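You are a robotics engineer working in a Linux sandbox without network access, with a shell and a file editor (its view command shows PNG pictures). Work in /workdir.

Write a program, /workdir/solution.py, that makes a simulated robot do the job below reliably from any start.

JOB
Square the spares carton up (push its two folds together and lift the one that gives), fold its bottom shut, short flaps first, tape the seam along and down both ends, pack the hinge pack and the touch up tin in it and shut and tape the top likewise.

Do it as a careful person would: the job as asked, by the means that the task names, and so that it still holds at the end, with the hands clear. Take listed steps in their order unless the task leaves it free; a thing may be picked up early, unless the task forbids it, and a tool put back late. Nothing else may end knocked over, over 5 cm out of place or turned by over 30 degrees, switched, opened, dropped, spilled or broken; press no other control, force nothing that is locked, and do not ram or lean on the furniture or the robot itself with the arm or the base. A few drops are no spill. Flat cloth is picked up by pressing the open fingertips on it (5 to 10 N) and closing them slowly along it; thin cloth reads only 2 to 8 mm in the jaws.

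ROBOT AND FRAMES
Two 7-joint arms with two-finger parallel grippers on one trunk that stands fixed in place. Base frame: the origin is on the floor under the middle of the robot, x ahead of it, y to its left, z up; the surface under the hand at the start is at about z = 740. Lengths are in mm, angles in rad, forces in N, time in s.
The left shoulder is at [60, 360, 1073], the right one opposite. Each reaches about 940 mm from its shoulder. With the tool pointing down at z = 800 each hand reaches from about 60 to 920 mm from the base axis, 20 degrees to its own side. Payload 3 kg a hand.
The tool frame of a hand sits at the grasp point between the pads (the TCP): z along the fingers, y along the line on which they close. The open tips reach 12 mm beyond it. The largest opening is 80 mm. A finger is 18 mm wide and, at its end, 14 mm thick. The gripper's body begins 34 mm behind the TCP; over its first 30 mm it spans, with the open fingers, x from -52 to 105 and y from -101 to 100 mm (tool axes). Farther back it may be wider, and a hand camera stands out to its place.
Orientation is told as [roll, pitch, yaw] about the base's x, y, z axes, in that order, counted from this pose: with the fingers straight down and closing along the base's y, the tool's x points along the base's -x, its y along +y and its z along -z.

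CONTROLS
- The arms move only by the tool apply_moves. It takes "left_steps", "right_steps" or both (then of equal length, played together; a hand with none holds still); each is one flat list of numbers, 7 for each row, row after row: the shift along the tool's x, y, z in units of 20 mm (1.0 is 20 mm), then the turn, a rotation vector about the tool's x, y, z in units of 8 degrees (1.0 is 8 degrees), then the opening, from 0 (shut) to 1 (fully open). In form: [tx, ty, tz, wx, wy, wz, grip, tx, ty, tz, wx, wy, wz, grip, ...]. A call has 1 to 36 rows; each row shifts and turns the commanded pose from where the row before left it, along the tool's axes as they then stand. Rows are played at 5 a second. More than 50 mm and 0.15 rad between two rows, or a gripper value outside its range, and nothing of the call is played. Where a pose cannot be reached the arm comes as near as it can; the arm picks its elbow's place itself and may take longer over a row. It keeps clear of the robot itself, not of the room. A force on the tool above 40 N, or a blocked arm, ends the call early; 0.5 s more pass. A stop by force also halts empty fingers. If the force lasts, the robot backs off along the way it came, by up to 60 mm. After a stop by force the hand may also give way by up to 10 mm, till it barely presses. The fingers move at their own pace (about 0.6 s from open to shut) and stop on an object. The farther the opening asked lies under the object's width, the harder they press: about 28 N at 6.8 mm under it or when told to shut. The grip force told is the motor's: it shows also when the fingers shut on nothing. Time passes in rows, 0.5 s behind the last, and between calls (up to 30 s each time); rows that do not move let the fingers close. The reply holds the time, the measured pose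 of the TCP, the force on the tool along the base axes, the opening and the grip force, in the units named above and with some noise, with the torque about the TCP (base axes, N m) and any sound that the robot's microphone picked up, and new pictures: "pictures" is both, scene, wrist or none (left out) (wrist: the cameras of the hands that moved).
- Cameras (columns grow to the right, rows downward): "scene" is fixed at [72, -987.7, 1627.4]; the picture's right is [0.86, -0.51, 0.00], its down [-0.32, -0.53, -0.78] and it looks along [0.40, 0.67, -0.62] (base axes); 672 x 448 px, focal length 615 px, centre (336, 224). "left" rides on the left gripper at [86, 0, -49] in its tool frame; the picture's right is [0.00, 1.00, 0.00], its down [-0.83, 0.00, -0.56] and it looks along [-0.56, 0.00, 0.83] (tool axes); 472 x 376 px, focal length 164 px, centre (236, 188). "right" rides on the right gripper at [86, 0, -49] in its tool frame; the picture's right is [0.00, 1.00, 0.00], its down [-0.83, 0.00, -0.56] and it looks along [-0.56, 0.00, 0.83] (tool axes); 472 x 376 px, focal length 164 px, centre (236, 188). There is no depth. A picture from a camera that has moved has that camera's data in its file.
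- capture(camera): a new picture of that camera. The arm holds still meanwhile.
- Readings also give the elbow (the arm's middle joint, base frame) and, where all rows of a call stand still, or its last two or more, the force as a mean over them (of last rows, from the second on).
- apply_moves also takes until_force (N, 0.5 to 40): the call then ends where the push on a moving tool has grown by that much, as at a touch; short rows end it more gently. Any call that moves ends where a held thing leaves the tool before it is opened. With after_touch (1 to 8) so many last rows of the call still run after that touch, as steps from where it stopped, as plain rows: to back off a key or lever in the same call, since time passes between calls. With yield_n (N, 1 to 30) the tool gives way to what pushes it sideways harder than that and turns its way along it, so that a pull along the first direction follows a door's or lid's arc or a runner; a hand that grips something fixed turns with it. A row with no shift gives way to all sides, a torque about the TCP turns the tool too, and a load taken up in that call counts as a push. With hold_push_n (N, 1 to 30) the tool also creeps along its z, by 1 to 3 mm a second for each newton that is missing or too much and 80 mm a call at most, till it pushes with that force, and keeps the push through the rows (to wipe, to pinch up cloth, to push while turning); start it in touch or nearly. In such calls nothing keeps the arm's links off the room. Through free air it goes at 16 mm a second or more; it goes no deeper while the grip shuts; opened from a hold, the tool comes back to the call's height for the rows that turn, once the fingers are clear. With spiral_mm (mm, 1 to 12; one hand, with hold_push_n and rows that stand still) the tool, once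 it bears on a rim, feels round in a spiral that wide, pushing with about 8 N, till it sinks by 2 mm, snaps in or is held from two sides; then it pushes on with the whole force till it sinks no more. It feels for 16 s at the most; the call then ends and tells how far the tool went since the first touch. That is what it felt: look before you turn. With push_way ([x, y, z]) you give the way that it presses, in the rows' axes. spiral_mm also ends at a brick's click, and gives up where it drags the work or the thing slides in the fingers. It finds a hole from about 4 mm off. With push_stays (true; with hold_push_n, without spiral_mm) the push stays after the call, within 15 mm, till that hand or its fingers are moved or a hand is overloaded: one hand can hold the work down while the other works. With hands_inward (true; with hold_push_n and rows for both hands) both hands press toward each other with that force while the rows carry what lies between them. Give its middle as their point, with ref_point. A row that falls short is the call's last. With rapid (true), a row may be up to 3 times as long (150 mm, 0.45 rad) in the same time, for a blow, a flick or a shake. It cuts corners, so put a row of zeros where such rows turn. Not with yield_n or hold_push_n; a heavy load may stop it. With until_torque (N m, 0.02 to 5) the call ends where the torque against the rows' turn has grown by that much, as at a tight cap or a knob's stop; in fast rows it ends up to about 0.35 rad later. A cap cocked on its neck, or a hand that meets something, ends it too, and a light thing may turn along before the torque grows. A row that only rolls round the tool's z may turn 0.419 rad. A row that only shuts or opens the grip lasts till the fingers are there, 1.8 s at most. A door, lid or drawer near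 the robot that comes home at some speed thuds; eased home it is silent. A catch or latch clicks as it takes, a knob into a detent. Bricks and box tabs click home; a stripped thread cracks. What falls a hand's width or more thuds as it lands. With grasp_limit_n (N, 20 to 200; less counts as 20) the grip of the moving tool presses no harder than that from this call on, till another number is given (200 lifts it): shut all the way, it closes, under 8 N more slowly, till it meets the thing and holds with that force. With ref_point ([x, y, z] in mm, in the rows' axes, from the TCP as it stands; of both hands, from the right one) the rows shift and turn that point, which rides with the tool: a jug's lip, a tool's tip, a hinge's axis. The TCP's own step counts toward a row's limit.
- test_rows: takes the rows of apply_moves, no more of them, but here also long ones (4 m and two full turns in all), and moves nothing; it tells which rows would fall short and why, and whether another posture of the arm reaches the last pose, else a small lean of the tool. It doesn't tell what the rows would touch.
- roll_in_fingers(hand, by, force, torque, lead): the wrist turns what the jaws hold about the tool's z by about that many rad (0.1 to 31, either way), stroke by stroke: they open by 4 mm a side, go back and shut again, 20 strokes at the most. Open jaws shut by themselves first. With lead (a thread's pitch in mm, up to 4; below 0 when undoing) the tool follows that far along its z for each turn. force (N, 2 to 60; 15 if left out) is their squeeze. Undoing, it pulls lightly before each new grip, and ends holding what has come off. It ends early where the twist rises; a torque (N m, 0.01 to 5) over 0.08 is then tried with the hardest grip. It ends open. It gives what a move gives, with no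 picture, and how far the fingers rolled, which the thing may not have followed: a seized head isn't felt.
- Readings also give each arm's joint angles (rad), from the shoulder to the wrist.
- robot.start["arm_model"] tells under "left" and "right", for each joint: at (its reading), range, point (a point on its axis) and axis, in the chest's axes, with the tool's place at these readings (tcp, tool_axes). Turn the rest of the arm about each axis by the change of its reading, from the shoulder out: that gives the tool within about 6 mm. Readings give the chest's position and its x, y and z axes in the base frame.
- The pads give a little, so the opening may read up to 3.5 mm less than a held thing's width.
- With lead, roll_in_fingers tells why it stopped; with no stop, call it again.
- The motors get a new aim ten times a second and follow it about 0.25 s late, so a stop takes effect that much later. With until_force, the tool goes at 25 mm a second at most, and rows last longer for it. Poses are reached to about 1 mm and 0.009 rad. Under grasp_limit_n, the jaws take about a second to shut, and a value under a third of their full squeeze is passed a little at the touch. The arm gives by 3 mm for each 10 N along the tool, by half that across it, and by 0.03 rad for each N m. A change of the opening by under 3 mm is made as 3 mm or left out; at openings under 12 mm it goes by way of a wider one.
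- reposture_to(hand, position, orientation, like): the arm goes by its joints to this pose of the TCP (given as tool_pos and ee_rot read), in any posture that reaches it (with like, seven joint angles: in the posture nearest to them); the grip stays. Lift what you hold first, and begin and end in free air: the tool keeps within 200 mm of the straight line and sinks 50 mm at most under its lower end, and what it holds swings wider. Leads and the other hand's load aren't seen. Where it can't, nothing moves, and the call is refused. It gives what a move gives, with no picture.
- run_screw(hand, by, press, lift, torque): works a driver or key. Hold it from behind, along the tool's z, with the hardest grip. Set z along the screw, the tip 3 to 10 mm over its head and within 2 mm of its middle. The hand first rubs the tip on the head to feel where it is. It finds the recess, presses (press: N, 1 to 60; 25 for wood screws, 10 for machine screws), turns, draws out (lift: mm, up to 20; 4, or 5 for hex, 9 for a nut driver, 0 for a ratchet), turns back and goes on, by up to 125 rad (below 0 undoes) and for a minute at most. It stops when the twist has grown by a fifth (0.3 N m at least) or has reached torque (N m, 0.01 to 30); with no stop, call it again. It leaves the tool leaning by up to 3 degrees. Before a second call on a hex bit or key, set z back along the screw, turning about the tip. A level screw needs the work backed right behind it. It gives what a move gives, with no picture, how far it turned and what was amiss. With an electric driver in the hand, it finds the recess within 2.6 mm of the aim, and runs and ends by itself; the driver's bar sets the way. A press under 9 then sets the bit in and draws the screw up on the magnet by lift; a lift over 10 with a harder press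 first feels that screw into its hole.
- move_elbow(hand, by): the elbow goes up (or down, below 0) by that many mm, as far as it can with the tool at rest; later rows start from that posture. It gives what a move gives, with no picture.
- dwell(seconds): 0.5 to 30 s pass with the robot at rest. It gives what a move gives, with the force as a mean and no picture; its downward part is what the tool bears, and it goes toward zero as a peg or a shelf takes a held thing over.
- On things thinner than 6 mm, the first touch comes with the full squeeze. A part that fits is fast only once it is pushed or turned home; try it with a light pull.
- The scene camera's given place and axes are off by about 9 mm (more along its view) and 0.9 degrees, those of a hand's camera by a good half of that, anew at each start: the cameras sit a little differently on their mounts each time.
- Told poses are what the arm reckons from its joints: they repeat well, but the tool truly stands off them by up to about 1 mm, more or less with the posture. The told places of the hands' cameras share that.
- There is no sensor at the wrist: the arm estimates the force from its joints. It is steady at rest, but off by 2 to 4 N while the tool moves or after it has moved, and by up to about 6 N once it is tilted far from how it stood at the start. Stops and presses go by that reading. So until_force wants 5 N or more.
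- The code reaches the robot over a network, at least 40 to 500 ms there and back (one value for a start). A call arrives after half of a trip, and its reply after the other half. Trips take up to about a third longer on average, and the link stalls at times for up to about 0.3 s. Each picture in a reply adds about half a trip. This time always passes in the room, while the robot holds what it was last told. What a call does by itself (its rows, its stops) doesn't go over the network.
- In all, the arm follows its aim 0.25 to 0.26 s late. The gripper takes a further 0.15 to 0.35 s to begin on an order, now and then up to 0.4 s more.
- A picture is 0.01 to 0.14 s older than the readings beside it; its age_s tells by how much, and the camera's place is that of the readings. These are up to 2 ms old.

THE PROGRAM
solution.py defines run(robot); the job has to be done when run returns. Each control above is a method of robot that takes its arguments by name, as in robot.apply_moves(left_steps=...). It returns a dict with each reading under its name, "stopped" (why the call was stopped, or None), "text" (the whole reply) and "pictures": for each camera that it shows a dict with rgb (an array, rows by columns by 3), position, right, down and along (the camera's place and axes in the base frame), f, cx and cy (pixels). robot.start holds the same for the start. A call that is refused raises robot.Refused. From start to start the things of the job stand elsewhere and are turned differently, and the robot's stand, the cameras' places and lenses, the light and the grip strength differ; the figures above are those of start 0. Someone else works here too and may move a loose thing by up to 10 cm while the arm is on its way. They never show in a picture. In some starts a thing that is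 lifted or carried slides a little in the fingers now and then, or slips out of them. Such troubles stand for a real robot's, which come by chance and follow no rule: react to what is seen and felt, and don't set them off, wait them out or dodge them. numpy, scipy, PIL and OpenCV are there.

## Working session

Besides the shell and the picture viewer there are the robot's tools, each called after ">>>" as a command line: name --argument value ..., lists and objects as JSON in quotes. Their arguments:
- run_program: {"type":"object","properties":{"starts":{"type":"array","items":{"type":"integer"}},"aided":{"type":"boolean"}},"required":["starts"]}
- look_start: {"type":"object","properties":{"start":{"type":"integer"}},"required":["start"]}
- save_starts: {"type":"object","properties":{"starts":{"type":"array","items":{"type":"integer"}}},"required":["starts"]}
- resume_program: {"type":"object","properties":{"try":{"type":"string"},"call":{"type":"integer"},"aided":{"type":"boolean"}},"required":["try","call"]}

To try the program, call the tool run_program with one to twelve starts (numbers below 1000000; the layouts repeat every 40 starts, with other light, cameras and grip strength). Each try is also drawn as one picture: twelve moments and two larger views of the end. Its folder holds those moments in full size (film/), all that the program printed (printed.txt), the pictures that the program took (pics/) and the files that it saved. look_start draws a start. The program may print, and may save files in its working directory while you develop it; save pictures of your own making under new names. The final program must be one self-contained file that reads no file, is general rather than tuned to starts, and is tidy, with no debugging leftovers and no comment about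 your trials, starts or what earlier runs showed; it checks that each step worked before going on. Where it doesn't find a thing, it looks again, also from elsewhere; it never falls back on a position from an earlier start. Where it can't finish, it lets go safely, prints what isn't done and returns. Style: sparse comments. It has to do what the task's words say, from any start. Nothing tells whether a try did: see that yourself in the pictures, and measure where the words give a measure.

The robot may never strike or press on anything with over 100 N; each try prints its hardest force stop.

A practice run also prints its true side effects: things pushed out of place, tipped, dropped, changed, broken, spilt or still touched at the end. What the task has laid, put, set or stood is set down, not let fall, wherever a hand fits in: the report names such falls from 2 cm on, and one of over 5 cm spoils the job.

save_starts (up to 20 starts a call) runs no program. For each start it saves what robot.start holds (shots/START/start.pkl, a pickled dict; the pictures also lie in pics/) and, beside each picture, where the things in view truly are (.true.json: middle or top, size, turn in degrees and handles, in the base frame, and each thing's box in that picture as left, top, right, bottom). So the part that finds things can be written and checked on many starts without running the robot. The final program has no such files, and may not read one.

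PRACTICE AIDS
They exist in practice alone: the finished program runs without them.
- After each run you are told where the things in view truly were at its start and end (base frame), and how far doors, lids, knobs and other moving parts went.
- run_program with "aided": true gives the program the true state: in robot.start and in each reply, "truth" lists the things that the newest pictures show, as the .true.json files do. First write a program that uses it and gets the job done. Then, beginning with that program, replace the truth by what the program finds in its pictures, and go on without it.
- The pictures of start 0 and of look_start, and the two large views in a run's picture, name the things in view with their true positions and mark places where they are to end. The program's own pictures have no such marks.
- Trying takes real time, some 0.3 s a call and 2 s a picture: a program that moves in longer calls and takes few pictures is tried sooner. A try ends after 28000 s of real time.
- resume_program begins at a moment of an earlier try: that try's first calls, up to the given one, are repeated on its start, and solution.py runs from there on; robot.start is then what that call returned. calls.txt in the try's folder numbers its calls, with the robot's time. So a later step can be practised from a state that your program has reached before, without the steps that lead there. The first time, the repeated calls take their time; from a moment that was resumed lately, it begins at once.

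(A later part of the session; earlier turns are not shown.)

>>> run_program --starts '[240,241,242,243,244,245,246,247,248,249]'

```text
start 240: the program ran to its end; ended at 786 s after 329 calls; force stops 0; side effects: none; picture: runs/079_start240/film.png
truly, at the start (base frame, mm): hinge pack middle [542.0, 132.0, 760.0], turned 125.0 degrees; spares carton inside top [663.0, -199.0, 813.0], turned -100.0 degrees; touch up tin middle [648.0, 19.0, 769.0], turned -95.0 degrees; spares carton back bottom flap middle [597.0, -329.0, 751.0], turned to 0.0 degrees (shut 90.0, open 0.0); spares carton right bottom flap middle [596.0, -360.0, 744.0], turned to -0.0 degrees (shut 90.0, open 0.0); circuit breaker middle [635.0, 325.0, 778.0], turned -90.0 degrees; spares carton front bottom flap middle [622.0, -192.0, 742.0], turned to 0.0 degrees (shut 90.0, open 0.0); spares carton left bottom flap middle [631.0, -163.0, 748.0], turned to 0.0 degrees (shut 90.0, open 0.0); spares carton back wall middle [680.0, -344.0, 751.0], turned to 178.0 degrees (shut 90.0, open 0.0); spares carton right wall middle [675.0, -374.0, 744.0], turned to 2.0 degrees (shut 90.0, open 0.0); circuit breaker middle [635.0, 375.0, 778.0], turned -90.0 degrees; thumb screw middle [535.0, 410.0, 758.0], turned -90.0 degrees; spares carton left wall middle [710.0, -177.0, 748.0], turned to 2.0 degrees (shut 90.0, open 0.0); spares carton back top flap middle [762.0, -359.0, 751.0], turned to 0.0 degrees (shut 90.0, open 0.0); circuit breaker middle [765.0, 340.0, 778.0], turned -90.0 degrees; spares carton right top flap middle [753.0, -388.0, 744.0], turned to -0.0 degrees (shut 90.0, open 0.0)
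truly, at the end (base frame, mm): spares carton middle [595.0, 48.0, 790.0], turned 0.0 degrees; spares carton back top flap middle [596.0, -60.0, 838.0], turned to 90.3 degrees (shut 90.0, open 0.0); spares carton front top flap middle [595.0, 12.0, 838.0], turned to 90.3 degrees (shut 90.0, open 0.0); spares carton right top flap middle [662.0, -24.0, 834.0], turned to 90.0 degrees (shut 90.0, open 0.0); spares carton left top flap middle [529.0, -24.0, 834.0], turned to 90.0 degrees (shut 90.0, open 0.0); spares carton back wall middle [595.0, -96.0, 790.0], turned to 90.2 degrees (shut 90.0, open 0.0); spares carton right wall middle [697.0, -24.0, 790.0], turned to 89.8 degrees (shut 90.0, open 0.0); spares carton left wall middle [494.0, -24.0, 790.0], turned to 89.8 degrees (shut 90.0, open 0.0); circuit breaker middle [635.0, 325.0, 778.0], turned -90.0 degrees; circuit breaker middle [635.0, 375.0, 778.0], turned -90.0 degrees; circuit breaker middle [765.0, 340.0, 778.0], turned -90.0 degrees; thumb screw middle [535.0, 410.0, 758.0], turned -90.0 degrees; circuit breaker middle [765.0, 390.0, 778.0], turned -90.0 degrees; fault current switch middle [635.0, 440.0, 778.0], turned -90.0 degrees; spares carton leaflet middle [989.0, -221.0, 873.0], turned -95.0 degrees
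truly, parts that move: spares carton back bottom flap turns from 90 (shut) to 0 (open) degrees: 0 at the start, 0 to 90.3 on the way, 90 at the end; spares carton right bottom flap turns from 90 (shut) to 0 (open) degrees: -0 at the start, -0 to 92.7 on the way, 89.7 at the end; spares carton front bottom flap turns from 90 (shut) to 0 (open) degrees: 0 at the start, 0 to 90.3 on the way, 90 at the end; spares carton left bottom flap turns from 90 (shut) to 0 (open) degrees: 0 at the start, 0 to 94.4 on the way, 89.7 at the end; spares carton back wall turns from 90 (shut) to 0 (open) degrees: 178 at the start, 77.6 to 178 on the way, 90.2 at the end; spares carton right wall turns from 90 (shut) to 0 (open) degrees: 2 at the start, 2 to 102.4 on the way, 89.8 at the end; spares carton left wall turns from 90 (shut) to 0 (open) degrees: 2 at the start, 2 to 102.4 on the way, 89.8 at the end; spares carton back top flap turns from 90 (shut) to 0 (open) degrees: 0 at the start, -68.2 to 90.3 on the way, 90.3 at the end
Could not set aside: the hand is empty.
Could not put in: the hand is empty.
The carton is packed, and shut and taped at both ends.

start 241: the program ran to its end; ended at 772 s after 292 calls; force stops 0; side effects: none; picture: runs/079_start241/film.png
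truly, at the start (base frame, mm): spares carton middle [651.0, -21.0, 742.0], turned -89.0 degrees; hinge pack middle [796.0, 145.0, 760.0], turned 98.0 degrees; spares carton inside top [609.0, -22.0, 813.0], turned -89.0 degrees; touch up tin middle [677.0, 226.0, 769.0], turned -126.0 degrees; spares carton back bottom flap middle [570.0, -163.0, 751.0], turned to 0.0 degrees (shut 90.0, open 0.0); spares carton right bottom flap middle [574.0, -193.0, 744.0], turned to -0.0 degrees (shut 90.0, open 0.0); spares carton right wall middle [654.0, -191.0, 744.0], turned to 2.0 degrees (shut 90.0, open 0.0); spares carton back wall middle [654.0, -161.0, 751.0], turned to 178.0 degrees (shut 90.0, open 0.0); circuit breaker middle [685.0, 475.0, 778.0], turned -90.0 degrees; circuit breaker middle [685.0, 525.0, 778.0], turned -90.0 degrees; thumb screw middle [585.0, 560.0, 758.0], turned -90.0 degrees; spares carton right top flap middle [734.0, -190.0, 744.0], turned to -0.0 degrees (shut 90.0, open 0.0); spares carton back top flap middle [737.0, -159.0, 751.0], turned to 0.0 degrees (shut 90.0, open 0.0); spares carton front bottom flap middle [567.0, -23.0, 742.0], turned to 0.0 degrees (shut 90.0, open 0.0); fault current switch middle [685.0, 590.0, 778.0], turned -90.0 degrees; spares carton left bottom flap middle [571.0, 7.0, 748.0], turned to 0.0 degrees (shut 90.0, open 0.0)
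truly, at the end (base frame, mm): spares carton middle [595.0, 45.0, 790.0], turned 1.0 degrees; spares carton back top flap middle [596.0, -63.0, 838.0], turned to 90.3 degrees (shut 90.0, open 0.0); spares carton front top flap middle [595.0, 9.0, 838.0], turned to 90.3 degrees (shut 90.0, open 0.0); spares carton left top flap middle [529.0, -28.0, 834.0], turned to 90.0 degrees (shut 90.0, open 0.0); spares carton right top flap middle [662.0, -26.0, 834.0], turned to 90.0 degrees (shut 90.0, open 0.0); spares carton back wall middle [596.0, -99.0, 790.0], turned to 90.2 degrees (shut 90.0, open 0.0); spares carton left wall middle [494.0, -28.0, 790.0], turned to 89.8 degrees (shut 90.0, open 0.0); blue tape gun middle [791.0, -418.0, 769.0], turned 10.0 degrees; spares carton leaflet middle [982.0, -100.0, 873.0], turned -87.0 degrees
truly, parts that move: spares carton back bottom flap turns from 90 (shut) to 0 (open) degrees: 0 at the start, -0.3 to 90.3 on the way, 90 at the end; spares carton right bottom flap turns from 90 (shut) to 0 (open) degrees: -0 at the start, -0 to 93.4 on the way, 89.7 at the end; spares carton right wall turns from 90 (shut) to 0 (open) degrees: 2 at the start, 2 to 100.1 on the way, 89.8 at the end; spares carton back wall turns from 90 (shut) to 0 (open) degrees: 178 at the start, 79.9 to 178 on the way, 90.2 at the end; spares carton right top flap turns from 90 (shut) to 0 (open) degrees: -0 at the start, -0 to 93.6 on the way, 90 at the end; spares carton back top flap turns from 90 (shut) to 0 (open) degrees: 0 at the start, -65.8 to 90.3 on the way, 90.3 at the end; spares carton front bottom flap turns from 90 (shut) to 0 (open) degrees: 0 at the start, 0 to 90.3 on the way, 90 at the end; spares carton left bottom flap turns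 from 90 (shut) to 0 (open) degrees: 0 at the start, 0 to 93.5 on the way, 89.7 at the end
Could not set aside: something is in the way of the touch up tin.
The carton is packed, and shut and taped at both ends.

start 242: the program ran to its end; ended at 860 s after 302 calls; force stops 0; side effects: none; picture: runs/079_start242/film.png
truly, at the start (base frame, mm): spares carton middle [646.0, -11.0, 742.0], turned -95.0 degrees; hinge pack middle [657.0, 222.0, 760.0], turned -174.0 degrees; spares carton inside top [604.0, -7.0, 813.0], turned -95.0 degrees; touch up tin middle [865.0, 252.0, 769.0], turned -124.0 degrees; spares carton back bottom flap middle [550.0, -143.0, 751.0], turned to 0.0 degrees (shut 90.0, open 0.0); circuit breaker middle [685.0, 475.0, 778.0], turned -90.0 degrees; spares carton back wall middle [634.0, -150.0, 751.0], turned to 178.0 degrees (shut 90.0, open 0.0); circuit breaker middle [685.0, 525.0, 778.0], turned -90.0 degrees; thumb screw middle [585.0, 560.0, 758.0], turned -90.0 degrees; spares carton back top flap middle [717.0, -157.0, 751.0], turned to 0.0 degrees (shut 90.0, open 0.0); spares carton front bottom flap middle [563.0, -3.0, 742.0], turned to 0.0 degrees (shut 90.0, open 0.0); circuit breaker middle [815.0, 490.0, 778.0], turned -90.0 degrees; spares carton left bottom flap middle [569.0, 26.0, 748.0], turned to 0.0 degrees (shut 90.0, open 0.0); blue tape gun middle [720.0, -330.0, 769.0], turned 15.0 degrees; fault current switch middle [685.0, 590.0, 778.0], turned -90.0 degrees; spares carton left wall middle [649.0, 19.0, 748.0], turned to 2.0 degrees (shut 90.0, open 0.0)
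truly, at the end (base frame, mm): spares carton middle [595.0, 63.0, 790.0], turned 1.0 degrees; spares carton back top flap middle [596.0, -45.0, 838.0], turned to 90.3 degrees (shut 90.0, open 0.0); spares carton front top flap middle [595.0, 27.0, 838.0], turned to 90.3 degrees (shut 90.0, open 0.0); spares carton left top flap middle [530.0, -10.0, 834.0], turned to 90.0 degrees (shut 90.0, open 0.0); spares carton right top flap middle [662.0, -8.0, 834.0], turned to 90.0 degrees (shut 90.0, open 0.0); spares carton back wall middle [597.0, -81.0, 790.0], turned to 90.2 degrees (shut 90.0, open 0.0); spares carton left wall middle [494.0, -10.0, 790.0], turned to 89.8 degrees (shut 90.0, open 0.0); blue tape gun middle [732.0, -330.0, 769.0], turned 16.0 degrees; circuit breaker middle [685.0, 475.0, 778.0], turned -90.0 degrees
truly, parts that move: spares carton back bottom flap turns from 90 (shut) to 0 (open) degrees: 0 at the start, 0 to 90.3 on the way, 90 at the end; spares carton back wall turns from 90 (shut) to 0 (open) degrees: 178 at the start, 76.2 to 178 on the way, 90.2 at the end; spares carton back top flap turns from 90 (shut) to 0 (open) degrees: 0 at the start, -67 to 90.3 on the way, 90.3 at the end; spares carton front bottom flap turns from 90 (shut) to 0 (open) degrees: 0 at the start, 0 to 90.3 on the way, 90 at the end; spares carton left bottom flap turns from 90 (shut) to 0 (open) degrees: 0 at the start, 0 to 93.5 on the way, 89.7 at the end; spares carton left wall turns from 90 (shut) to 0 (open) degrees: 2 at the start, 2 to 103.8 on the way, 89.8 at the end; spares carton right bottom flap turns from 90 (shut) to 0 (open) degrees: -0 at the start, -0 to 93.2 on the way, 89.7 at the end; spares carton left top flap turns from 90 (shut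) to 0 (open) degrees: 0 at the start, -0.9 to 93.3 on the way, 90 at the end
The carton is packed, and shut and taped at both ends.

start 243: the program ran to its end; ended at 1312 s after 483 calls; force stops 0; side effects: none; picture: runs/079_start243/film.png
truly, at the start (base frame, mm): hinge pack middle [571.0, 284.0, 760.0], turned 95.0 degrees; spares carton inside top [674.0, -40.0, 813.0], turned -125.0 degrees; touch up tin middle [755.0, 282.0, 769.0], turned 49.0 degrees; spares carton back wall middle [627.0, -178.0, 751.0], turned to 178.0 degrees (shut 90.0, open 0.0); spares carton back bottom flap middle [559.0, -130.0, 751.0], turned to 0.0 degrees (shut 90.0, open 0.0); spares carton right wall middle [609.0, -203.0, 744.0], turned to 2.0 degrees (shut 90.0, open 0.0); spares carton back top flap middle [695.0, -227.0, 751.0], turned to 0.0 degrees (shut 90.0, open 0.0); spares carton right bottom flap middle [544.0, -157.0, 744.0], turned to -0.0 degrees (shut 90.0, open 0.0); spares carton right top flap middle [675.0, -249.0, 744.0], turned to -0.0 degrees (shut 90.0, open 0.0); spares carton left wall middle [726.0, -40.0, 748.0], turned to 2.0 degrees (shut 90.0, open 0.0); spares carton front bottom flap middle [640.0, -16.0, 742.0], turned to 0.0 degrees (shut 90.0, open 0.0); spares carton left bottom flap middle [661.0, 6.0, 748.0], turned to 0.0 degrees (shut 90.0, open 0.0); spares carton front top flap middle [776.0, -113.0, 742.0], turned to 0.0 degrees (shut 90.0, open 0.0); spares carton left top flap middle [791.0, -86.0, 748.0], turned to 0.0 degrees (shut 90.0, open 0.0); blue tape gun middle [739.0, -382.0, 769.0], turned 1.0 degrees; circuit breaker middle [635.0, 475.0, 778.0], turned -90.0 degrees
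truly, at the end (base frame, mm): spares carton middle [595.0, 45.0, 790.0], turned 0.0 degrees; spares carton back top flap middle [596.0, -63.0, 838.0], turned to 90.3 degrees (shut 90.0, open 0.0); spares carton front top flap middle [595.0, 9.0, 838.0], turned to 90.3 degrees (shut 90.0, open 0.0); spares carton left top flap middle [529.0, -27.0, 834.0], turned to 89.9 degrees (shut 90.0, open 0.0); spares carton right top flap middle [661.0, -27.0, 834.0], turned to 89.9 degrees (shut 90.0, open 0.0); spares carton back wall middle [596.0, -99.0, 790.0], turned to 90.3 degrees (shut 90.0, open 0.0); spares carton left wall middle [493.0, -27.0, 790.0], turned to 89.7 degrees (shut 90.0, open 0.0); blue tape gun middle [740.0, -388.0, 769.0], turned 0.0 degrees
truly, parts that move: spares carton back wall turns from 90 (shut) to 0 (open) degrees: 178 at the start, 77.7 to 178 on the way, 90.3 at the end; spares carton back bottom flap turns from 90 (shut) to 0 (open) degrees: 0 at the start, 0 to 90.3 on the way, 90 at the end; spares carton right wall turns from 90 (shut) to 0 (open) degrees: 2 at the start, 2 to 102.3 on the way, 89.7 at the end; spares carton back top flap turns from 90 (shut) to 0 (open) degrees: 0 at the start, -66.9 to 90.3 on the way, 90.3 at the end; spares carton right bottom flap turns from 90 (shut) to 0 (open) degrees: -0 at the start, -0 to 93.9 on the way, 89.7 at the end; spares carton right top flap turns from 90 (shut) to 0 (open) degrees: -0 at the start, -1 to 93.5 on the way, 89.9 at the end; spares carton left wall turns from 90 (shut) to 0 (open) degrees: 2 at the start, 2 to 102.3 on the way, 89.7 at the end; spares carton front bottom flap turns from 90 (shut) to 0 (open) degrees: 0 at the start, 0 to 90.3 on the way, 90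 at the end
Could not tape: the hand is empty.
Could not put gun back: the hand is empty.
Could not put in: the hand is empty.
Could not put in: the hand is empty.
Could not put in: the hand is empty.
Could not put in: the hand is empty.
The carton is packed, and shut and taped at both ends.

start 244: the program ran to its end; ended at 664 s after 287 calls; force stops 0; side effects: none; picture: runs/079_start244/film.png
truly, at the start (base frame, mm): spares carton middle [686.0, -29.0, 742.0], turned -109.0 degrees; hinge pack middle [835.0, 118.0, 760.0], turned -2.0 degrees; spares carton inside top [646.0, -15.0, 813.0], turned -109.0 degrees; touch up tin middle [831.0, 266.0, 769.0], turned -73.0 degrees; spares carton back wall middle [640.0, -161.0, 751.0], turned to 178.0 degrees (shut 90.0, open 0.0); spares carton back bottom flap middle [561.0, -134.0, 751.0], turned to 0.0 degrees (shut 90.0, open 0.0); spares carton back top flap middle [720.0, -189.0, 751.0], turned to 0.0 degrees (shut 90.0, open 0.0); spares carton front bottom flap middle [607.0, -2.0, 742.0], turned to 0.0 degrees (shut 90.0, open 0.0); spares carton left wall middle [696.0, -1.0, 748.0], turned to 2.0 degrees (shut 90.0, open 0.0); spares carton front top flap middle [765.0, -56.0, 742.0], turned to 0.0 degrees (shut 90.0, open 0.0); spares carton left bottom flap middle [620.0, 26.0, 748.0], turned to 0.0 degrees (shut 90.0, open 0.0); blue tape gun middle [710.0, -476.0, 769.0], turned 8.0 degrees; spares carton left top flap middle [772.0, -27.0, 748.0], turned to 0.0 degrees (shut 90.0, open 0.0); thumb screw middle [585.0, 510.0, 758.0], turned -90.0 degrees; fault current switch middle [685.0, 540.0, 778.0], turned -90.0 degrees
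truly, at the end (base frame, mm): spares carton middle [594.0, 40.0, 790.0], turned 1.0 degrees; spares carton back top flap middle [596.0, -68.0, 838.0], turned to 90.3 degrees (shut 90.0, open 0.0); spares carton front top flap middle [594.0, 5.0, 838.0], turned to 90.3 degrees (shut 90.0, open 0.0); spares carton left top flap middle [529.0, -33.0, 834.0], turned to 89.9 degrees (shut 90.0, open 0.0); spares carton right top flap middle [661.0, -31.0, 834.0], turned to 89.9 degrees (shut 90.0, open 0.0); spares carton back wall middle [596.0, -103.0, 790.0], turned to 90.2 degrees (shut 90.0, open 0.0); spares carton left wall middle [493.0, -33.0, 790.0], turned to 89.8 degrees (shut 90.0, open 0.0); circuit breaker middle [685.0, 425.0, 778.0], turned -90.0 degrees; blue tape gun middle [709.0, -476.0, 769.0], turned 7.0 degrees
truly, parts that move: spares carton back wall turns from 90 (shut) to 0 (open) degrees: 178 at the start, 76.3 to 178 on the way, 90.2 at the end; spares carton back bottom flap turns from 90 (shut) to 0 (open) degrees: 0 at the start, 0 to 90.3 on the way, 90 at the end; spares carton back top flap turns from 90 (shut) to 0 (open) degrees: 0 at the start, -66 to 90.3 on the way, 90.3 at the end; spares carton front bottom flap turns from 90 (shut) to 0 (open) degrees: 0 at the start, 0 to 90.3 on the way, 90 at the end; spares carton left wall turns from 90 (shut) to 0 (open) degrees: 2 at the start, 2 to 103.7 on the way, 89.8 at the end; spares carton front top flap turns from 90 (shut) to 0 (open) degrees: 0 at the start, -66.5 to 90.3 on the way, 90.3 at the end; spares carton left bottom flap turns from 90 (shut) to 0 (open) degrees: 0 at the start, 0 to 93.7 on the way, 89.7 at the end; spares carton left top flap turns from 90 (shut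) to 0 (open) degrees: 0 at the start, -0.9 to 93.3 on the way, 89.9 at the end
The carton is packed, and shut and taped at both ends.

start 245: the program ran to its end; ended at 786 s after 327 calls; force stops 0; side effects: none; picture: runs/079_start245/film.png
truly, at the start (base frame, mm): hinge pack middle [585.0, 74.0, 760.0], turned 128.0 degrees; spares carton inside top [623.0, -140.0, 813.0], turned -123.0 degrees; touch up tin middle [775.0, 103.0, 769.0], turned 118.0 degrees; spares carton back bottom flap middle [512.0, -235.0, 751.0], turned to 0.0 degrees (shut 90.0, open 0.0); spares carton right bottom flap middle [499.0, -263.0, 744.0], turned to -0.0 degrees (shut 90.0, open 0.0); spares carton back wall middle [583.0, -280.0, 751.0], turned to 178.0 degrees (shut 90.0, open 0.0); spares carton right wall middle [567.0, -306.0, 744.0], turned to 2.0 degrees (shut 90.0, open 0.0); spares carton right top flap middle [634.0, -349.0, 744.0], turned to -0.0 degrees (shut 90.0, open 0.0); spares carton back top flap middle [654.0, -325.0, 751.0], turned to 0.0 degrees (shut 90.0, open 0.0); spares carton front bottom flap middle [588.0, -117.0, 742.0], turned to 0.0 degrees (shut 90.0, open 0.0); circuit breaker middle [635.0, 325.0, 778.0], turned -90.0 degrees; spares carton left bottom flap middle [607.0, -94.0, 748.0], turned to 0.0 degrees (shut 90.0, open 0.0); circuit breaker middle [635.0, 375.0, 778.0], turned -90.0 degrees; spares carton left wall middle [674.0, -137.0, 748.0], turned to 2.0 degrees (shut 90.0, open 0.0); thumb screw middle [535.0, 410.0, 758.0], turned -90.0 degrees; spares carton front top flap middle [729.0, -207.0, 742.0], turned to 0.0 degrees (shut 90.0, open 0.0)
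truly, at the end (base frame, mm): spares carton middle [594.0, 46.0, 790.0], turned 0.0 degrees; spares carton back top flap middle [595.0, -62.0, 838.0], turned to 90.2 degrees (shut 90.0, open 0.0); spares carton front top flap middle [594.0, 11.0, 838.0], turned to 90.3 degrees (shut 90.0, open 0.0); spares carton left top flap middle [528.0, -26.0, 834.0], turned to 89.9 degrees (shut 90.0, open 0.0); spares carton right top flap middle [661.0, -25.0, 834.0], turned to 90.0 degrees (shut 90.0, open 0.0); spares carton back wall middle [595.0, -97.0, 790.0], turned to 90.2 degrees (shut 90.0, open 0.0); spares carton left wall middle [493.0, -26.0, 790.0], turned to 89.8 degrees (shut 90.0, open 0.0); spares carton right wall middle [696.0, -25.0, 790.0], turned to 89.8 degrees (shut 90.0, open 0.0); circuit breaker middle [635.0, 325.0, 778.0], turned -90.0 degrees; circuit breaker middle [635.0, 375.0, 778.0], turned -90.0 degrees; circuit breaker middle [765.0, 340.0, 778.0], turned -90.0 degrees; thumb screw middle [535.0, 410.0, 758.0], turned -90.0 degrees; circuit breaker middle [765.0, 390.0, 778.0], turned -90.0 degrees; blue tape gun middle [692.0, -468.0, 769.0], turned -3.0 degrees; fault current switch middle [635.0, 440.0, 778.0], turned -90.0 degrees; spares carton leaflet middle [986.0, -224.0, 873.0], turned -86.0 degrees
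truly, parts that move: spares carton back bottom flap turns from 90 (shut) to 0 (open) degrees: 0 at the start, 0 to 90.3 on the way, 90 at the end; spares carton right bottom flap turns from 90 (shut) to 0 (open) degrees: -0 at the start, -0 to 93.7 on the way, 89.7 at the end; spares carton back wall turns from 90 (shut) to 0 (open) degrees: 178 at the start, 78.9 to 178 on the way, 90.2 at the end; spares carton right wall turns from 90 (shut) to 0 (open) degrees: 2 at the start, 2 to 101.1 on the way, 89.8 at the end; spares carton right top flap turns from 90 (shut) to 0 (open) degrees: -0 at the start, -0.1 to 93.6 on the way, 90 at the end; spares carton back top flap turns from 90 (shut) to 0 (open) degrees: 0 at the start, -66.1 to 90.3 on the way, 90.2 at the end; spares carton front bottom flap turns from 90 (shut) to 0 (open) degrees: 0 at the start, 0 to 90.1 on the way, 90 at the end; spares carton left bottom flap turns from 90 (shut) to 0 (open) degrees: 0 at the start, 0 to 93.9 on the way, 89.7 at the end
Could not put in: the hand is empty.
The carton is packed, and shut and taped at both ends.

start 246: the program ran to its end; ended at 668 s after 294 calls; force stops 0; side effects: none; picture: runs/079_start246/film.png
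truly, at the start (base frame, mm): spares carton middle [673.0, 45.0, 742.0], turned -95.0 degrees; hinge pack middle [704.0, 212.0, 760.0], turned -70.0 degrees; spares carton inside top [631.0, 48.0, 813.0], turned -95.0 degrees; touch up tin middle [844.0, 286.0, 769.0], turned -85.0 degrees; circuit breaker middle [685.0, 525.0, 778.0], turned -90.0 degrees; thumb screw middle [585.0, 610.0, 758.0], turned -90.0 degrees; circuit breaker middle [685.0, 575.0, 778.0], turned -90.0 degrees; spares carton back bottom flap middle [578.0, -88.0, 751.0], turned to 0.0 degrees (shut 90.0, open 0.0); spares carton right bottom flap middle [579.0, -118.0, 744.0], turned to -0.0 degrees (shut 90.0, open 0.0); spares carton back wall middle [661.0, -95.0, 751.0], turned to 178.0 degrees (shut 90.0, open 0.0); spares carton right wall middle [659.0, -125.0, 744.0], turned to 2.0 degrees (shut 90.0, open 0.0); fault current switch middle [685.0, 640.0, 778.0], turned -90.0 degrees; spares carton back top flap middle [745.0, -102.0, 751.0], turned to 0.0 degrees (shut 90.0, open 0.0); spares carton right top flap middle [738.0, -131.0, 744.0], turned to -0.0 degrees (shut 90.0, open 0.0); spares carton front bottom flap middle [589.0, 52.0, 742.0], turned to 0.0 degrees (shut 90.0, open 0.0); spares carton left bottom flap middle [596.0, 81.0, 748.0], turned to 0.0 degrees (shut 90.0, open 0.0)
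truly, at the end (base frame, mm): spares carton middle [594.0, 55.0, 790.0], turned 0.0 degrees; spares carton back top flap middle [594.0, -53.0, 838.0], turned to 90.3 degrees (shut 90.0, open 0.0); spares carton front top flap middle [594.0, 20.0, 838.0], turned to 90.3 degrees (shut 90.0, open 0.0); spares carton left top flap middle [528.0, -16.0, 834.0], turned to 90.0 degrees (shut 90.0, open 0.0); spares carton right top flap middle [660.0, -17.0, 834.0], turned to 90.0 degrees (shut 90.0, open 0.0); spares carton back wall middle [593.0, -88.0, 790.0], turned to 90.2 degrees (shut 90.0, open 0.0); spares carton left wall middle [492.0, -16.0, 790.0], turned to 89.8 degrees (shut 90.0, open 0.0); spares carton right wall middle [696.0, -17.0, 790.0], turned to 89.8 degrees (shut 90.0, open 0.0); blue tape gun middle [719.0, -333.0, 769.0], turned -5.0 degrees
truly, parts that move: spares carton back bottom flap turns from 90 (shut) to 0 (open) degrees: 0 at the start, -0.3 to 90.3 on the way, 90 at the end; spares carton right bottom flap turns from 90 (shut) to 0 (open) degrees: -0 at the start, -0 to 93.8 on the way, 89.7 at the end; spares carton back wall turns from 90 (shut) to 0 (open) degrees: 178 at the start, 75.4 to 178 on the way, 90.2 at the end; spares carton right wall turns from 90 (shut) to 0 (open) degrees: 2 at the start, 2 to 104.6 on the way, 89.8 at the end; spares carton back top flap turns from 90 (shut) to 0 (open) degrees: 0 at the start, -65.9 to 90.3 on the way, 90.3 at the end; spares carton right top flap turns from 90 (shut) to 0 (open) degrees: -0 at the start, -0 to 93.9 on the way, 90 at the end; spares carton front bottom flap turns from 90 (shut) to 0 (open) degrees: 0 at the start, 0 to 90.3 on the way, 90 at the end; spares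 carton left bottom flap turns from 90 (shut) to 0 (open) degrees: 0 at the start, 0 to 93.2 on the way, 89.7 at the end
The carton is packed, and shut and taped at both ends.

start 247: the program ran to its end; ended at 703 s after 301 calls; force stops 0; side effects: none; picture: runs/079_start247/film.png
truly, at the start (base frame, mm): spares carton middle [632.0, -121.0, 742.0], turned -39.0 degrees; hinge pack middle [697.0, 140.0, 760.0], turned -84.0 degrees; spares carton inside top [605.0, -153.0, 813.0], turned -39.0 degrees; touch up tin middle [524.0, 161.0, 769.0], turned 96.0 degrees; spares carton front bottom flap middle [578.0, -185.0, 742.0], turned to 0.0 degrees (shut 90.0, open 0.0); spares carton back bottom flap middle [686.0, -274.0, 751.0], turned to 0.0 degrees (shut 90.0, open 0.0); spares carton left bottom flap middle [558.0, -163.0, 748.0], turned to 0.0 degrees (shut 90.0, open 0.0); spares carton right bottom flap middle [712.0, -290.0, 744.0], turned to -0.0 degrees (shut 90.0, open 0.0); spares carton back wall middle [740.0, -210.0, 751.0], turned to 178.0 degrees (shut 90.0, open 0.0); spares carton left wall middle [609.0, -101.0, 748.0], turned to 2.0 degrees (shut 90.0, open 0.0); spares carton left top flap middle [659.0, -40.0, 748.0], turned to 0.0 degrees (shut 90.0, open 0.0); spares carton front top flap middle [685.0, -56.0, 742.0], turned to 0.0 degrees (shut 90.0, open 0.0); spares carton back top flap middle [793.0, -145.0, 751.0], turned to 0.0 degrees (shut 90.0, open 0.0); blue tape gun middle [708.0, -474.0, 769.0], turned 36.0 degrees; circuit breaker middle [635.0, 325.0, 778.0], turned -90.0 degrees; circuit breaker middle [635.0, 375.0, 778.0], turned -90.0 degrees
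truly, at the end (base frame, mm): spares carton middle [594.0, 43.0, 790.0], turned 1.0 degrees; spares carton back top flap middle [596.0, -65.0, 838.0], turned to 90.3 degrees (shut 90.0, open 0.0); spares carton front top flap middle [595.0, 7.0, 838.0], turned to 90.3 degrees (shut 90.0, open 0.0); spares carton left top flap middle [529.0, -30.0, 834.0], turned to 89.9 degrees (shut 90.0, open 0.0); spares carton right top flap middle [662.0, -28.0, 834.0], turned to 89.9 degrees (shut 90.0, open 0.0); spares carton back wall middle [597.0, -101.0, 790.0], turned to 90.2 degrees (shut 90.0, open 0.0); spares carton left wall middle [494.0, -31.0, 790.0], turned to 89.8 degrees (shut 90.0, open 0.0); circuit breaker middle [635.0, 325.0, 778.0], turned -90.0 degrees; circuit breaker middle [635.0, 375.0, 778.0], turned -90.0 degrees; circuit breaker middle [765.0, 340.0, 778.0], turned -90.0 degrees; thumb screw middle [535.0, 410.0, 758.0], turned -90.0 degrees; circuit breaker middle [765.0, 390.0, 778.0], turned -90.0 degrees; blue tape gun middle [708.0, -477.0, 769.0], turned 35.0 degrees; fault current switch middle [635.0, 440.0, 778.0], turned -90.0 degrees
truly, parts that move: spares carton front bottom flap turns from 90 (shut) to 0 (open) degrees: 0 at the start, 0 to 90.3 on the way, 90 at the end; spares carton back bottom flap turns from 90 (shut) to 0 (open) degrees: 0 at the start, 0 to 90.3 on the way, 90 at the end; spares carton left bottom flap turns from 90 (shut) to 0 (open) degrees: 0 at the start, 0 to 93.9 on the way, 89.7 at the end; spares carton right bottom flap turns from 90 (shut) to 0 (open) degrees: -0 at the start, -0.1 to 93.8 on the way, 89.7 at the end; spares carton back wall turns from 90 (shut) to 0 (open) degrees: 178 at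 the start, 78.3 to 178 on the way, 90.2 at the end; spares carton left wall turns from 90 (shut) to 0 (open) degrees: 2 at the start, 2 to 101.7 on the way, 89.8 at the end; spares carton left top flap turns from 90 (shut) to 0 (open) degrees: 0 at the start, -0.9 to 93.7 on the way, 89.9 at the end; spares carton front top flap turns from 90 (shut) to 0 (open) degrees: 0 at the start, -67.4 to 90.3 on the way, 90.3 at the end
The carton is packed, and shut and taped at both ends.

start 248: the program ran to its end; ended at 718 s after 311 calls; force stops 0; side effects: none; picture: runs/079_start248/film.png
truly, at the start (base frame, mm): spares carton middle [594.0, -54.0, 742.0], turned -76.0 degrees; hinge pack middle [612.0, 112.0, 760.0], turned 103.0 degrees; spares carton inside top [554.0, -65.0, 813.0], turned -76.0 degrees; touch up tin middle [763.0, 53.0, 769.0], turned 48.0 degrees; spares carton back bottom flap middle [548.0, -211.0, 751.0], turned to 0.0 degrees (shut 90.0, open 0.0); spares carton right bottom flap middle [559.0, -239.0, 744.0], turned to -0.0 degrees (shut 90.0, open 0.0); spares carton back wall middle [629.0, -190.0, 751.0], turned to 178.0 degrees (shut 90.0, open 0.0); spares carton right wall middle [637.0, -219.0, 744.0], turned to 2.0 degrees (shut 90.0, open 0.0); spares carton back top flap middle [710.0, -169.0, 751.0], turned to 0.0 degrees (shut 90.0, open 0.0); spares carton right top flap middle [714.0, -199.0, 744.0], turned to -0.0 degrees (shut 90.0, open 0.0); spares carton front bottom flap middle [513.0, -75.0, 742.0], turned to 0.0 degrees (shut 90.0, open 0.0); spares carton left bottom flap middle [509.0, -45.0, 748.0], turned to 0.0 degrees (shut 90.0, open 0.0); spares carton left wall middle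 [587.0, -25.0, 748.0], turned to 2.0 degrees (shut 90.0, open 0.0); circuit breaker middle [635.0, 375.0, 778.0], turned -90.0 degrees; blue tape gun middle [655.0, -437.0, 769.0], turned 9.0 degrees; spares carton front top flap middle [676.0, -34.0, 742.0], turned to 0.0 degrees (shut 90.0, open 0.0)
truly, at the end (base frame, mm): spares carton middle [594.0, 37.0, 790.0], turned 1.0 degrees; spares carton back top flap middle [595.0, -71.0, 838.0], turned to 90.3 degrees (shut 90.0, open 0.0); spares carton front top flap middle [594.0, 1.0, 838.0], turned to 90.3 degrees (shut 90.0, open 0.0); spares carton left top flap middle [528.0, -36.0, 834.0], turned to 89.9 degrees (shut 90.0, open 0.0); spares carton right top flap middle [661.0, -35.0, 834.0], turned to 89.9 degrees (shut 90.0, open 0.0); spares carton back wall middle [595.0, -107.0, 790.0], turned to 90.2 degrees (shut 90.0, open 0.0); spares carton left wall middle [493.0, -37.0, 790.0], turned to 89.8 degrees (shut 90.0, open 0.0); circuit breaker middle [635.0, 375.0, 778.0], turned -90.0 degrees; blue tape gun middle [656.0, -437.0, 769.0], turned 8.0 degrees; spares carton leaflet middle [969.0, -148.0, 873.0], turned -90.0 degrees; circuit breaker middle [635.0, 425.0, 778.0], turned -90.0 degrees; circuit breaker middle [765.0, 390.0, 778.0], turned -90.0 degrees
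truly, parts that move: spares carton back bottom flap turns from 90 (shut) to 0 (open) degrees: 0 at the start, 0 to 90.3 on the way, 90 at the end; spares carton right bottom flap turns from 90 (shut) to 0 (open) degrees: -0 at the start, -0 to 93.9 on the way, 89.7 at the end; spares carton back wall turns from 90 (shut) to 0 (open) degrees: 178 at the start, 75.2 to 178 on the way, 90.2 at the end; spares carton right wall turns from 90 (shut) to 0 (open) degrees: 2 at the start, 2 to 104.8 on the way, 89.8 at the end; spares carton back top flap turns from 90 (shut) to 0 (open) degrees: 0 at the start, -66.2 to 90.3 on the way, 90.3 at the end; spares carton right top flap turns from 90 (shut) to 0 (open) degrees: -0 at the start, -0.4 to 93.4 on the way, 89.9 at the end; spares carton front bottom flap turns from 90 (shut) to 0 (open) degrees: 0 at the start, 0 to 90.3 on the way, 90 at the end; spares carton left bottom flap turns from 90 (shut) to 0 (open) degrees: 0 at the start, 0 to 93.8 on the way, 89.7 at the end
Could not set aside: the hand is empty.
The carton is packed, and shut and taped at both ends.

start 249: the program ran to its end; ended at 855 s after 361 calls; force stops 0; side effects: none; picture: runs/079_start249/film.png
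truly, at the start (base frame, mm): spares carton middle [714.0, -93.0, 742.0], turned -80.0 degrees; hinge pack middle [678.0, 72.0, 760.0], turned 81.0 degrees; spares carton inside top [673.0, -100.0, 813.0], turned -80.0 degrees; touch up tin middle [588.0, 174.0, 769.0], turned 8.0 degrees; circuit breaker middle [685.0, 375.0, 778.0], turned -90.0 degrees; circuit breaker middle [685.0, 425.0, 778.0], turned -90.0 degrees; circuit breaker middle [815.0, 390.0, 778.0], turned -90.0 degrees; thumb screw middle [585.0, 460.0, 758.0], turned -90.0 degrees; fault current switch middle [685.0, 490.0, 778.0], turned -90.0 degrees; spares carton back bottom flap middle [655.0, -245.0, 751.0], turned to 0.0 degrees (shut 90.0, open 0.0); circuit breaker middle [815.0, 440.0, 778.0], turned -90.0 degrees; spares carton front bottom flap middle [631.0, -107.0, 742.0], turned to 0.0 degrees (shut 90.0, open 0.0); spares carton left bottom flap middle [630.0, -77.0, 748.0], turned to 0.0 degrees (shut 90.0, open 0.0); circuit breaker middle [815.0, 490.0, 778.0], turned -90.0 degrees; spares carton back wall middle [738.0, -231.0, 751.0], turned to 178.0 degrees (shut 90.0, open 0.0); spares carton left wall middle [709.0, -63.0, 748.0], turned to 2.0 degrees (shut 90.0, open 0.0)
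truly, at the end (base frame, mm): spares carton middle [592.0, 38.0, 790.0], turned 1.0 degrees; spares carton back top flap middle [594.0, -70.0, 838.0], turned to 90.3 degrees (shut 90.0, open 0.0); spares carton front top flap middle [593.0, 2.0, 838.0], turned to 90.3 degrees (shut 90.0, open 0.0); spares carton left top flap middle [527.0, -35.0, 834.0], turned to 89.9 degrees (shut 90.0, open 0.0); spares carton right top flap middle [659.0, -33.0, 834.0], turned to 89.9 degrees (shut 90.0, open 0.0); spares carton back wall middle [594.0, -106.0, 790.0], turned to 90.1 degrees (shut 90.0, open 0.0); spares carton left wall middle [491.0, -35.0, 790.0], turned to 89.9 degrees (shut 90.0, open 0.0); circuit breaker middle [685.0, 375.0, 778.0], turned -90.0 degrees; blue tape gun middle [758.0, -421.0, 769.0], turned 24.0 degrees; circuit breaker middle [685.0, 425.0, 778.0], turned -90.0 degrees
truly, parts that move: spares carton back bottom flap turns from 90 (shut) to 0 (open) degrees: 0 at the start, -0.1 to 90.3 on the way, 90 at the end; spares carton front bottom flap turns from 90 (shut) to 0 (open) degrees: 0 at the start, 0 to 90.3 on the way, 90 at the end; spares carton left bottom flap turns from 90 (shut) to 0 (open) degrees: 0 at the start, 0 to 93.6 on the way, 89.7 at the end; spares carton back wall turns from 90 (shut) to 0 (open) degrees: 178 at the start, 78 to 178 on the way, 90.1 at the end; spares carton left wall turns from 90 (shut) to 0 (open) degrees: 2 at the start, 2 to 102 on the way, 89.9 at the end; spares carton left top flap turns from 90 (shut) to 0 (open) degrees: 0 at the start, -0.6 to 93.2 on the way, 89.9 at the end; spares carton back top flap turns from 90 (shut) to 0 (open) degrees: 0 at the start, -65.2 to 90.3 on the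 way, 90.3 at the end; spares carton front top flap turns from 90 (shut) to 0 (open) degrees: 0 at the start, -66.2 to 90.3 on the way, 90.3 at the end
Could not set aside: something is in the way of the touch up tin.
Could not take gun: the hand is empty.
The tape was not run to its end: it does not take.
The carton is packed, and shut and taped at both ends.
```

```bash
cd /workdir; cat dev/finals.py; python3 dev/finals.py 079; ls runs/079_start243 runs/079_start243/film; ls runs/079_start243/pics | tr '\n' ' '
```

```text
# montage of the carton in the last hand pictures and the last film frame
import sys,glob,json,re,cv2,numpy as np
rows=[]
for d in sorted(glob.glob('/workdir/runs/'+sys.argv[1]+'*')):
    t=[]
    for h in('left','right'):
        f=sorted(glob.glob(d+f'/pics/*_{h}.png'))[-1]; j=json.load(open(f[:-3]+'json')); im=cv2.imread(f)
        P=[json.load(open(sorted(glob.glob(d+f'/pics/*_{k}.json'))[-1]))['position'] for k in('left','right')]
        q=np.r_[np.mean(P,0)[:2],830]-j['position']; z=q@j['along']; c=(j['cx']+j['f']*(q@j['right'])/z,j['cy']+j['f']*(q@j['down'])/z)
        t.append(cv2.resize(cv2.getRectSubPix(im,(160,120),c),None,fx=1.4,fy=1.4,interpolation=cv2.INTER_CUBIC))
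    r=np.hstack(t); cv2.putText(r,d[-3:],(3,16),0,.6,(0,255,255),2); rows.append(r)
while len(rows)%3: rows.append(rows[0]*0)
cv2.imwrite('/workdir/v/finals.png',np.vstack([np.hstack(rows[i:i+3]) for i in range(0,len(rows),3)]))
ims=[]
for d in sorted(glob.glob('/workdir/runs/'+sys.argv[1]+'*')):
    im=cv2.imread(sorted(glob.glob(d+'/film/*.png'))[-1]); H,W=im.shape[:2]; im=im[H//2-130:H//2+170,W//2-200:W//2+200].copy(); cv2.putText(im,d[-3:],(3,16),0,.6,(0,255,255),2); ims.append(im)
while len(ims)%4: ims.append(ims[0]*0)
cv2.imwrite('/workdir/v/finals2.png',np.vstack([np.hstack(ims[i:i+4]) for i in range(0,len(ims),4)]))
runs/079_start243:
calls.txt
film
film.png
pics
printed.txt
solution.py

runs/079_start243/film:
00_0s.png
01_38s.png
02_88s.png
03_133s.png
04_188s.png
05_307s.png
06_433s.png
07_674s.png
08_792s.png
09_926s.png
10_1143s.png
11_1312s.png
000_left.json 000_left.png 000_right.json 000_right.png 000_scene.json 000_scene.png 001_left.json 001_left.png 001_right.json 001_right.png 002_left.json 002_left.png 002_right.json 002_right.png 003_left.json 003_left.png 003_right.json 003_right.png 005_left.json 005_left.png 005_right.json 005_right.png 006_left.json 006_left.png 006_right.json 006_right.png 010_left.json 010_left.png 015_left.json 015_left.png 025_left.json 025_left.png 026_left.json 026_left.png 026_right.json 026_right.png 033_left.json 033_left.png 033_right.json 033_right.png 040_left.json 040_left.png 040_right.json 040_right.png 056_left.json 056_left.png 056_right.json 056_right.png 068_left.json 068_left.png 068_right.json 068_right.png 074_left.json 074_left.png 074_right.json 074_right.png 086_left.json 086_left.png 086_right.json 086_right.png 094_left.json 094_left.png 094_right.json 094_right.png 102_left.json 102_left.png 102_right.json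 102_right.png 104_right.json 104_right.png 106_right.json 106_right.png 112_left.json 112_left.png 121_right.json 121_right.png 122_right.json 122_right.png 123_left.json 123_left.png 123_right.json 123_right.png 134_left.json 134_left.png 134_right.json 134_right.png 143_right.json 143_right.png 145_right.json 145_right.png 146_left.json 146_left.png 146_right.json 146_right.png 155_right.json 155_right.png 156_right.json 156_right.png 157_left.json 157_left.png 157_right.json 157_right.png 170_right.json 170_right.png 171_right.json 171_right.png 172_left.json 172_left.png 172_right.json 172_right.png 175_right.json 175_right.png 176_right.json 176_right.png 181_left.json 181_left.png 184_right.json 184_right.png 189_right.json 189_right.png 190_right.json 190_right.png 191_left.json 191_left.png 191_right.json 191_right.png 203_right.json 203_right.png 204_right.json 204_right.png 205_left.json 205_left.png 205_right.json 205_right.png 208_right.json 208_right.png 209_right.json 209_right.png 214_left.json 214_left.png 216_right.json 216_right.png 222_right.json 222_right.png 224_left.json 224_left.png 224_right.json 224_right.png 232_left.json 232_left.png 232_right.json 232_right.png 235_right.json 235_right.png 236_right.json 236_right.png 241_left.json 241_left.png 247_right.json 247_right.png 289_right.json 289_right.png 294_right.json 294_right.png 299_right.json 299_right.png 301_left.json 301_left.png 301_right.json 301_right.png 311_left.json 311_left.png 311_right.json 311_right.png 319_left.json 319_left.png 319_right.json 319_right.png 325_left.json 325_left.png 325_right.json 325_right.png 327_left.json 327_left.png 331_left.json 331_left.png 339_left.json 339_left.png 340_left.json 340_left.png 340_right.json 340_right.png 342_left.json 342_left.png 347_left.json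 347_left.png 353_left.json 353_left.png 354_left.json 354_left.png 355_left.json 355_left.png 355_right.json 355_right.png 364_left.json 364_left.png 364_right.json 364_right.png 366_left.json 366_left.png 370_left.json 370_left.png 375_left.json 375_left.png 376_left.json 376_left.png 377_left.json 377_left.png 377_right.json 377_right.png 379_left.json 379_left.png 384_left.json 384_left.png 390_left.json 390_left.png 391_left.json 391_left.png 392_left.json 392_left.png 392_right.json 392_right.png 400_left.json 400_left.png 400_right.json 400_right.png 402_left.json 402_left.png 407_left.json 407_left.png 412_left.json 412_left.png 413_left.json 413_left.png 414_left.json 414_left.png 414_right.json 414_right.png 416_left.json 416_left.png 420_left.json 420_left.png 429_left.json 429_left.png 430_left.json 430_left.png 430_right.json 430_right.png 438_left.json 438_left.png 438_right.json 438_right.png 442_left.json 442_left.png 442_right.json 442_right.png 451_left.json 451_left.png 451_right.json 451_right.png 456_left.json 456_left.png 456_right.json 456_right.png 464_left.json 464_left.png 464_right.json 464_right.png 471_left.json 471_left.png 471_right.json 471_right.png 478_left.json 478_left.png 478_right.json 478_right.png 481_right.json 481_right.png 482_right.json 482_right.png 487_left.json 487_left.png 493_right.json 493_right.png 530_right.json 530_right.png 535_right.json 535_right.png 540_right.json 540_right.png 542_left.json 542_left.png 542_right.json 542_right.png 
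```

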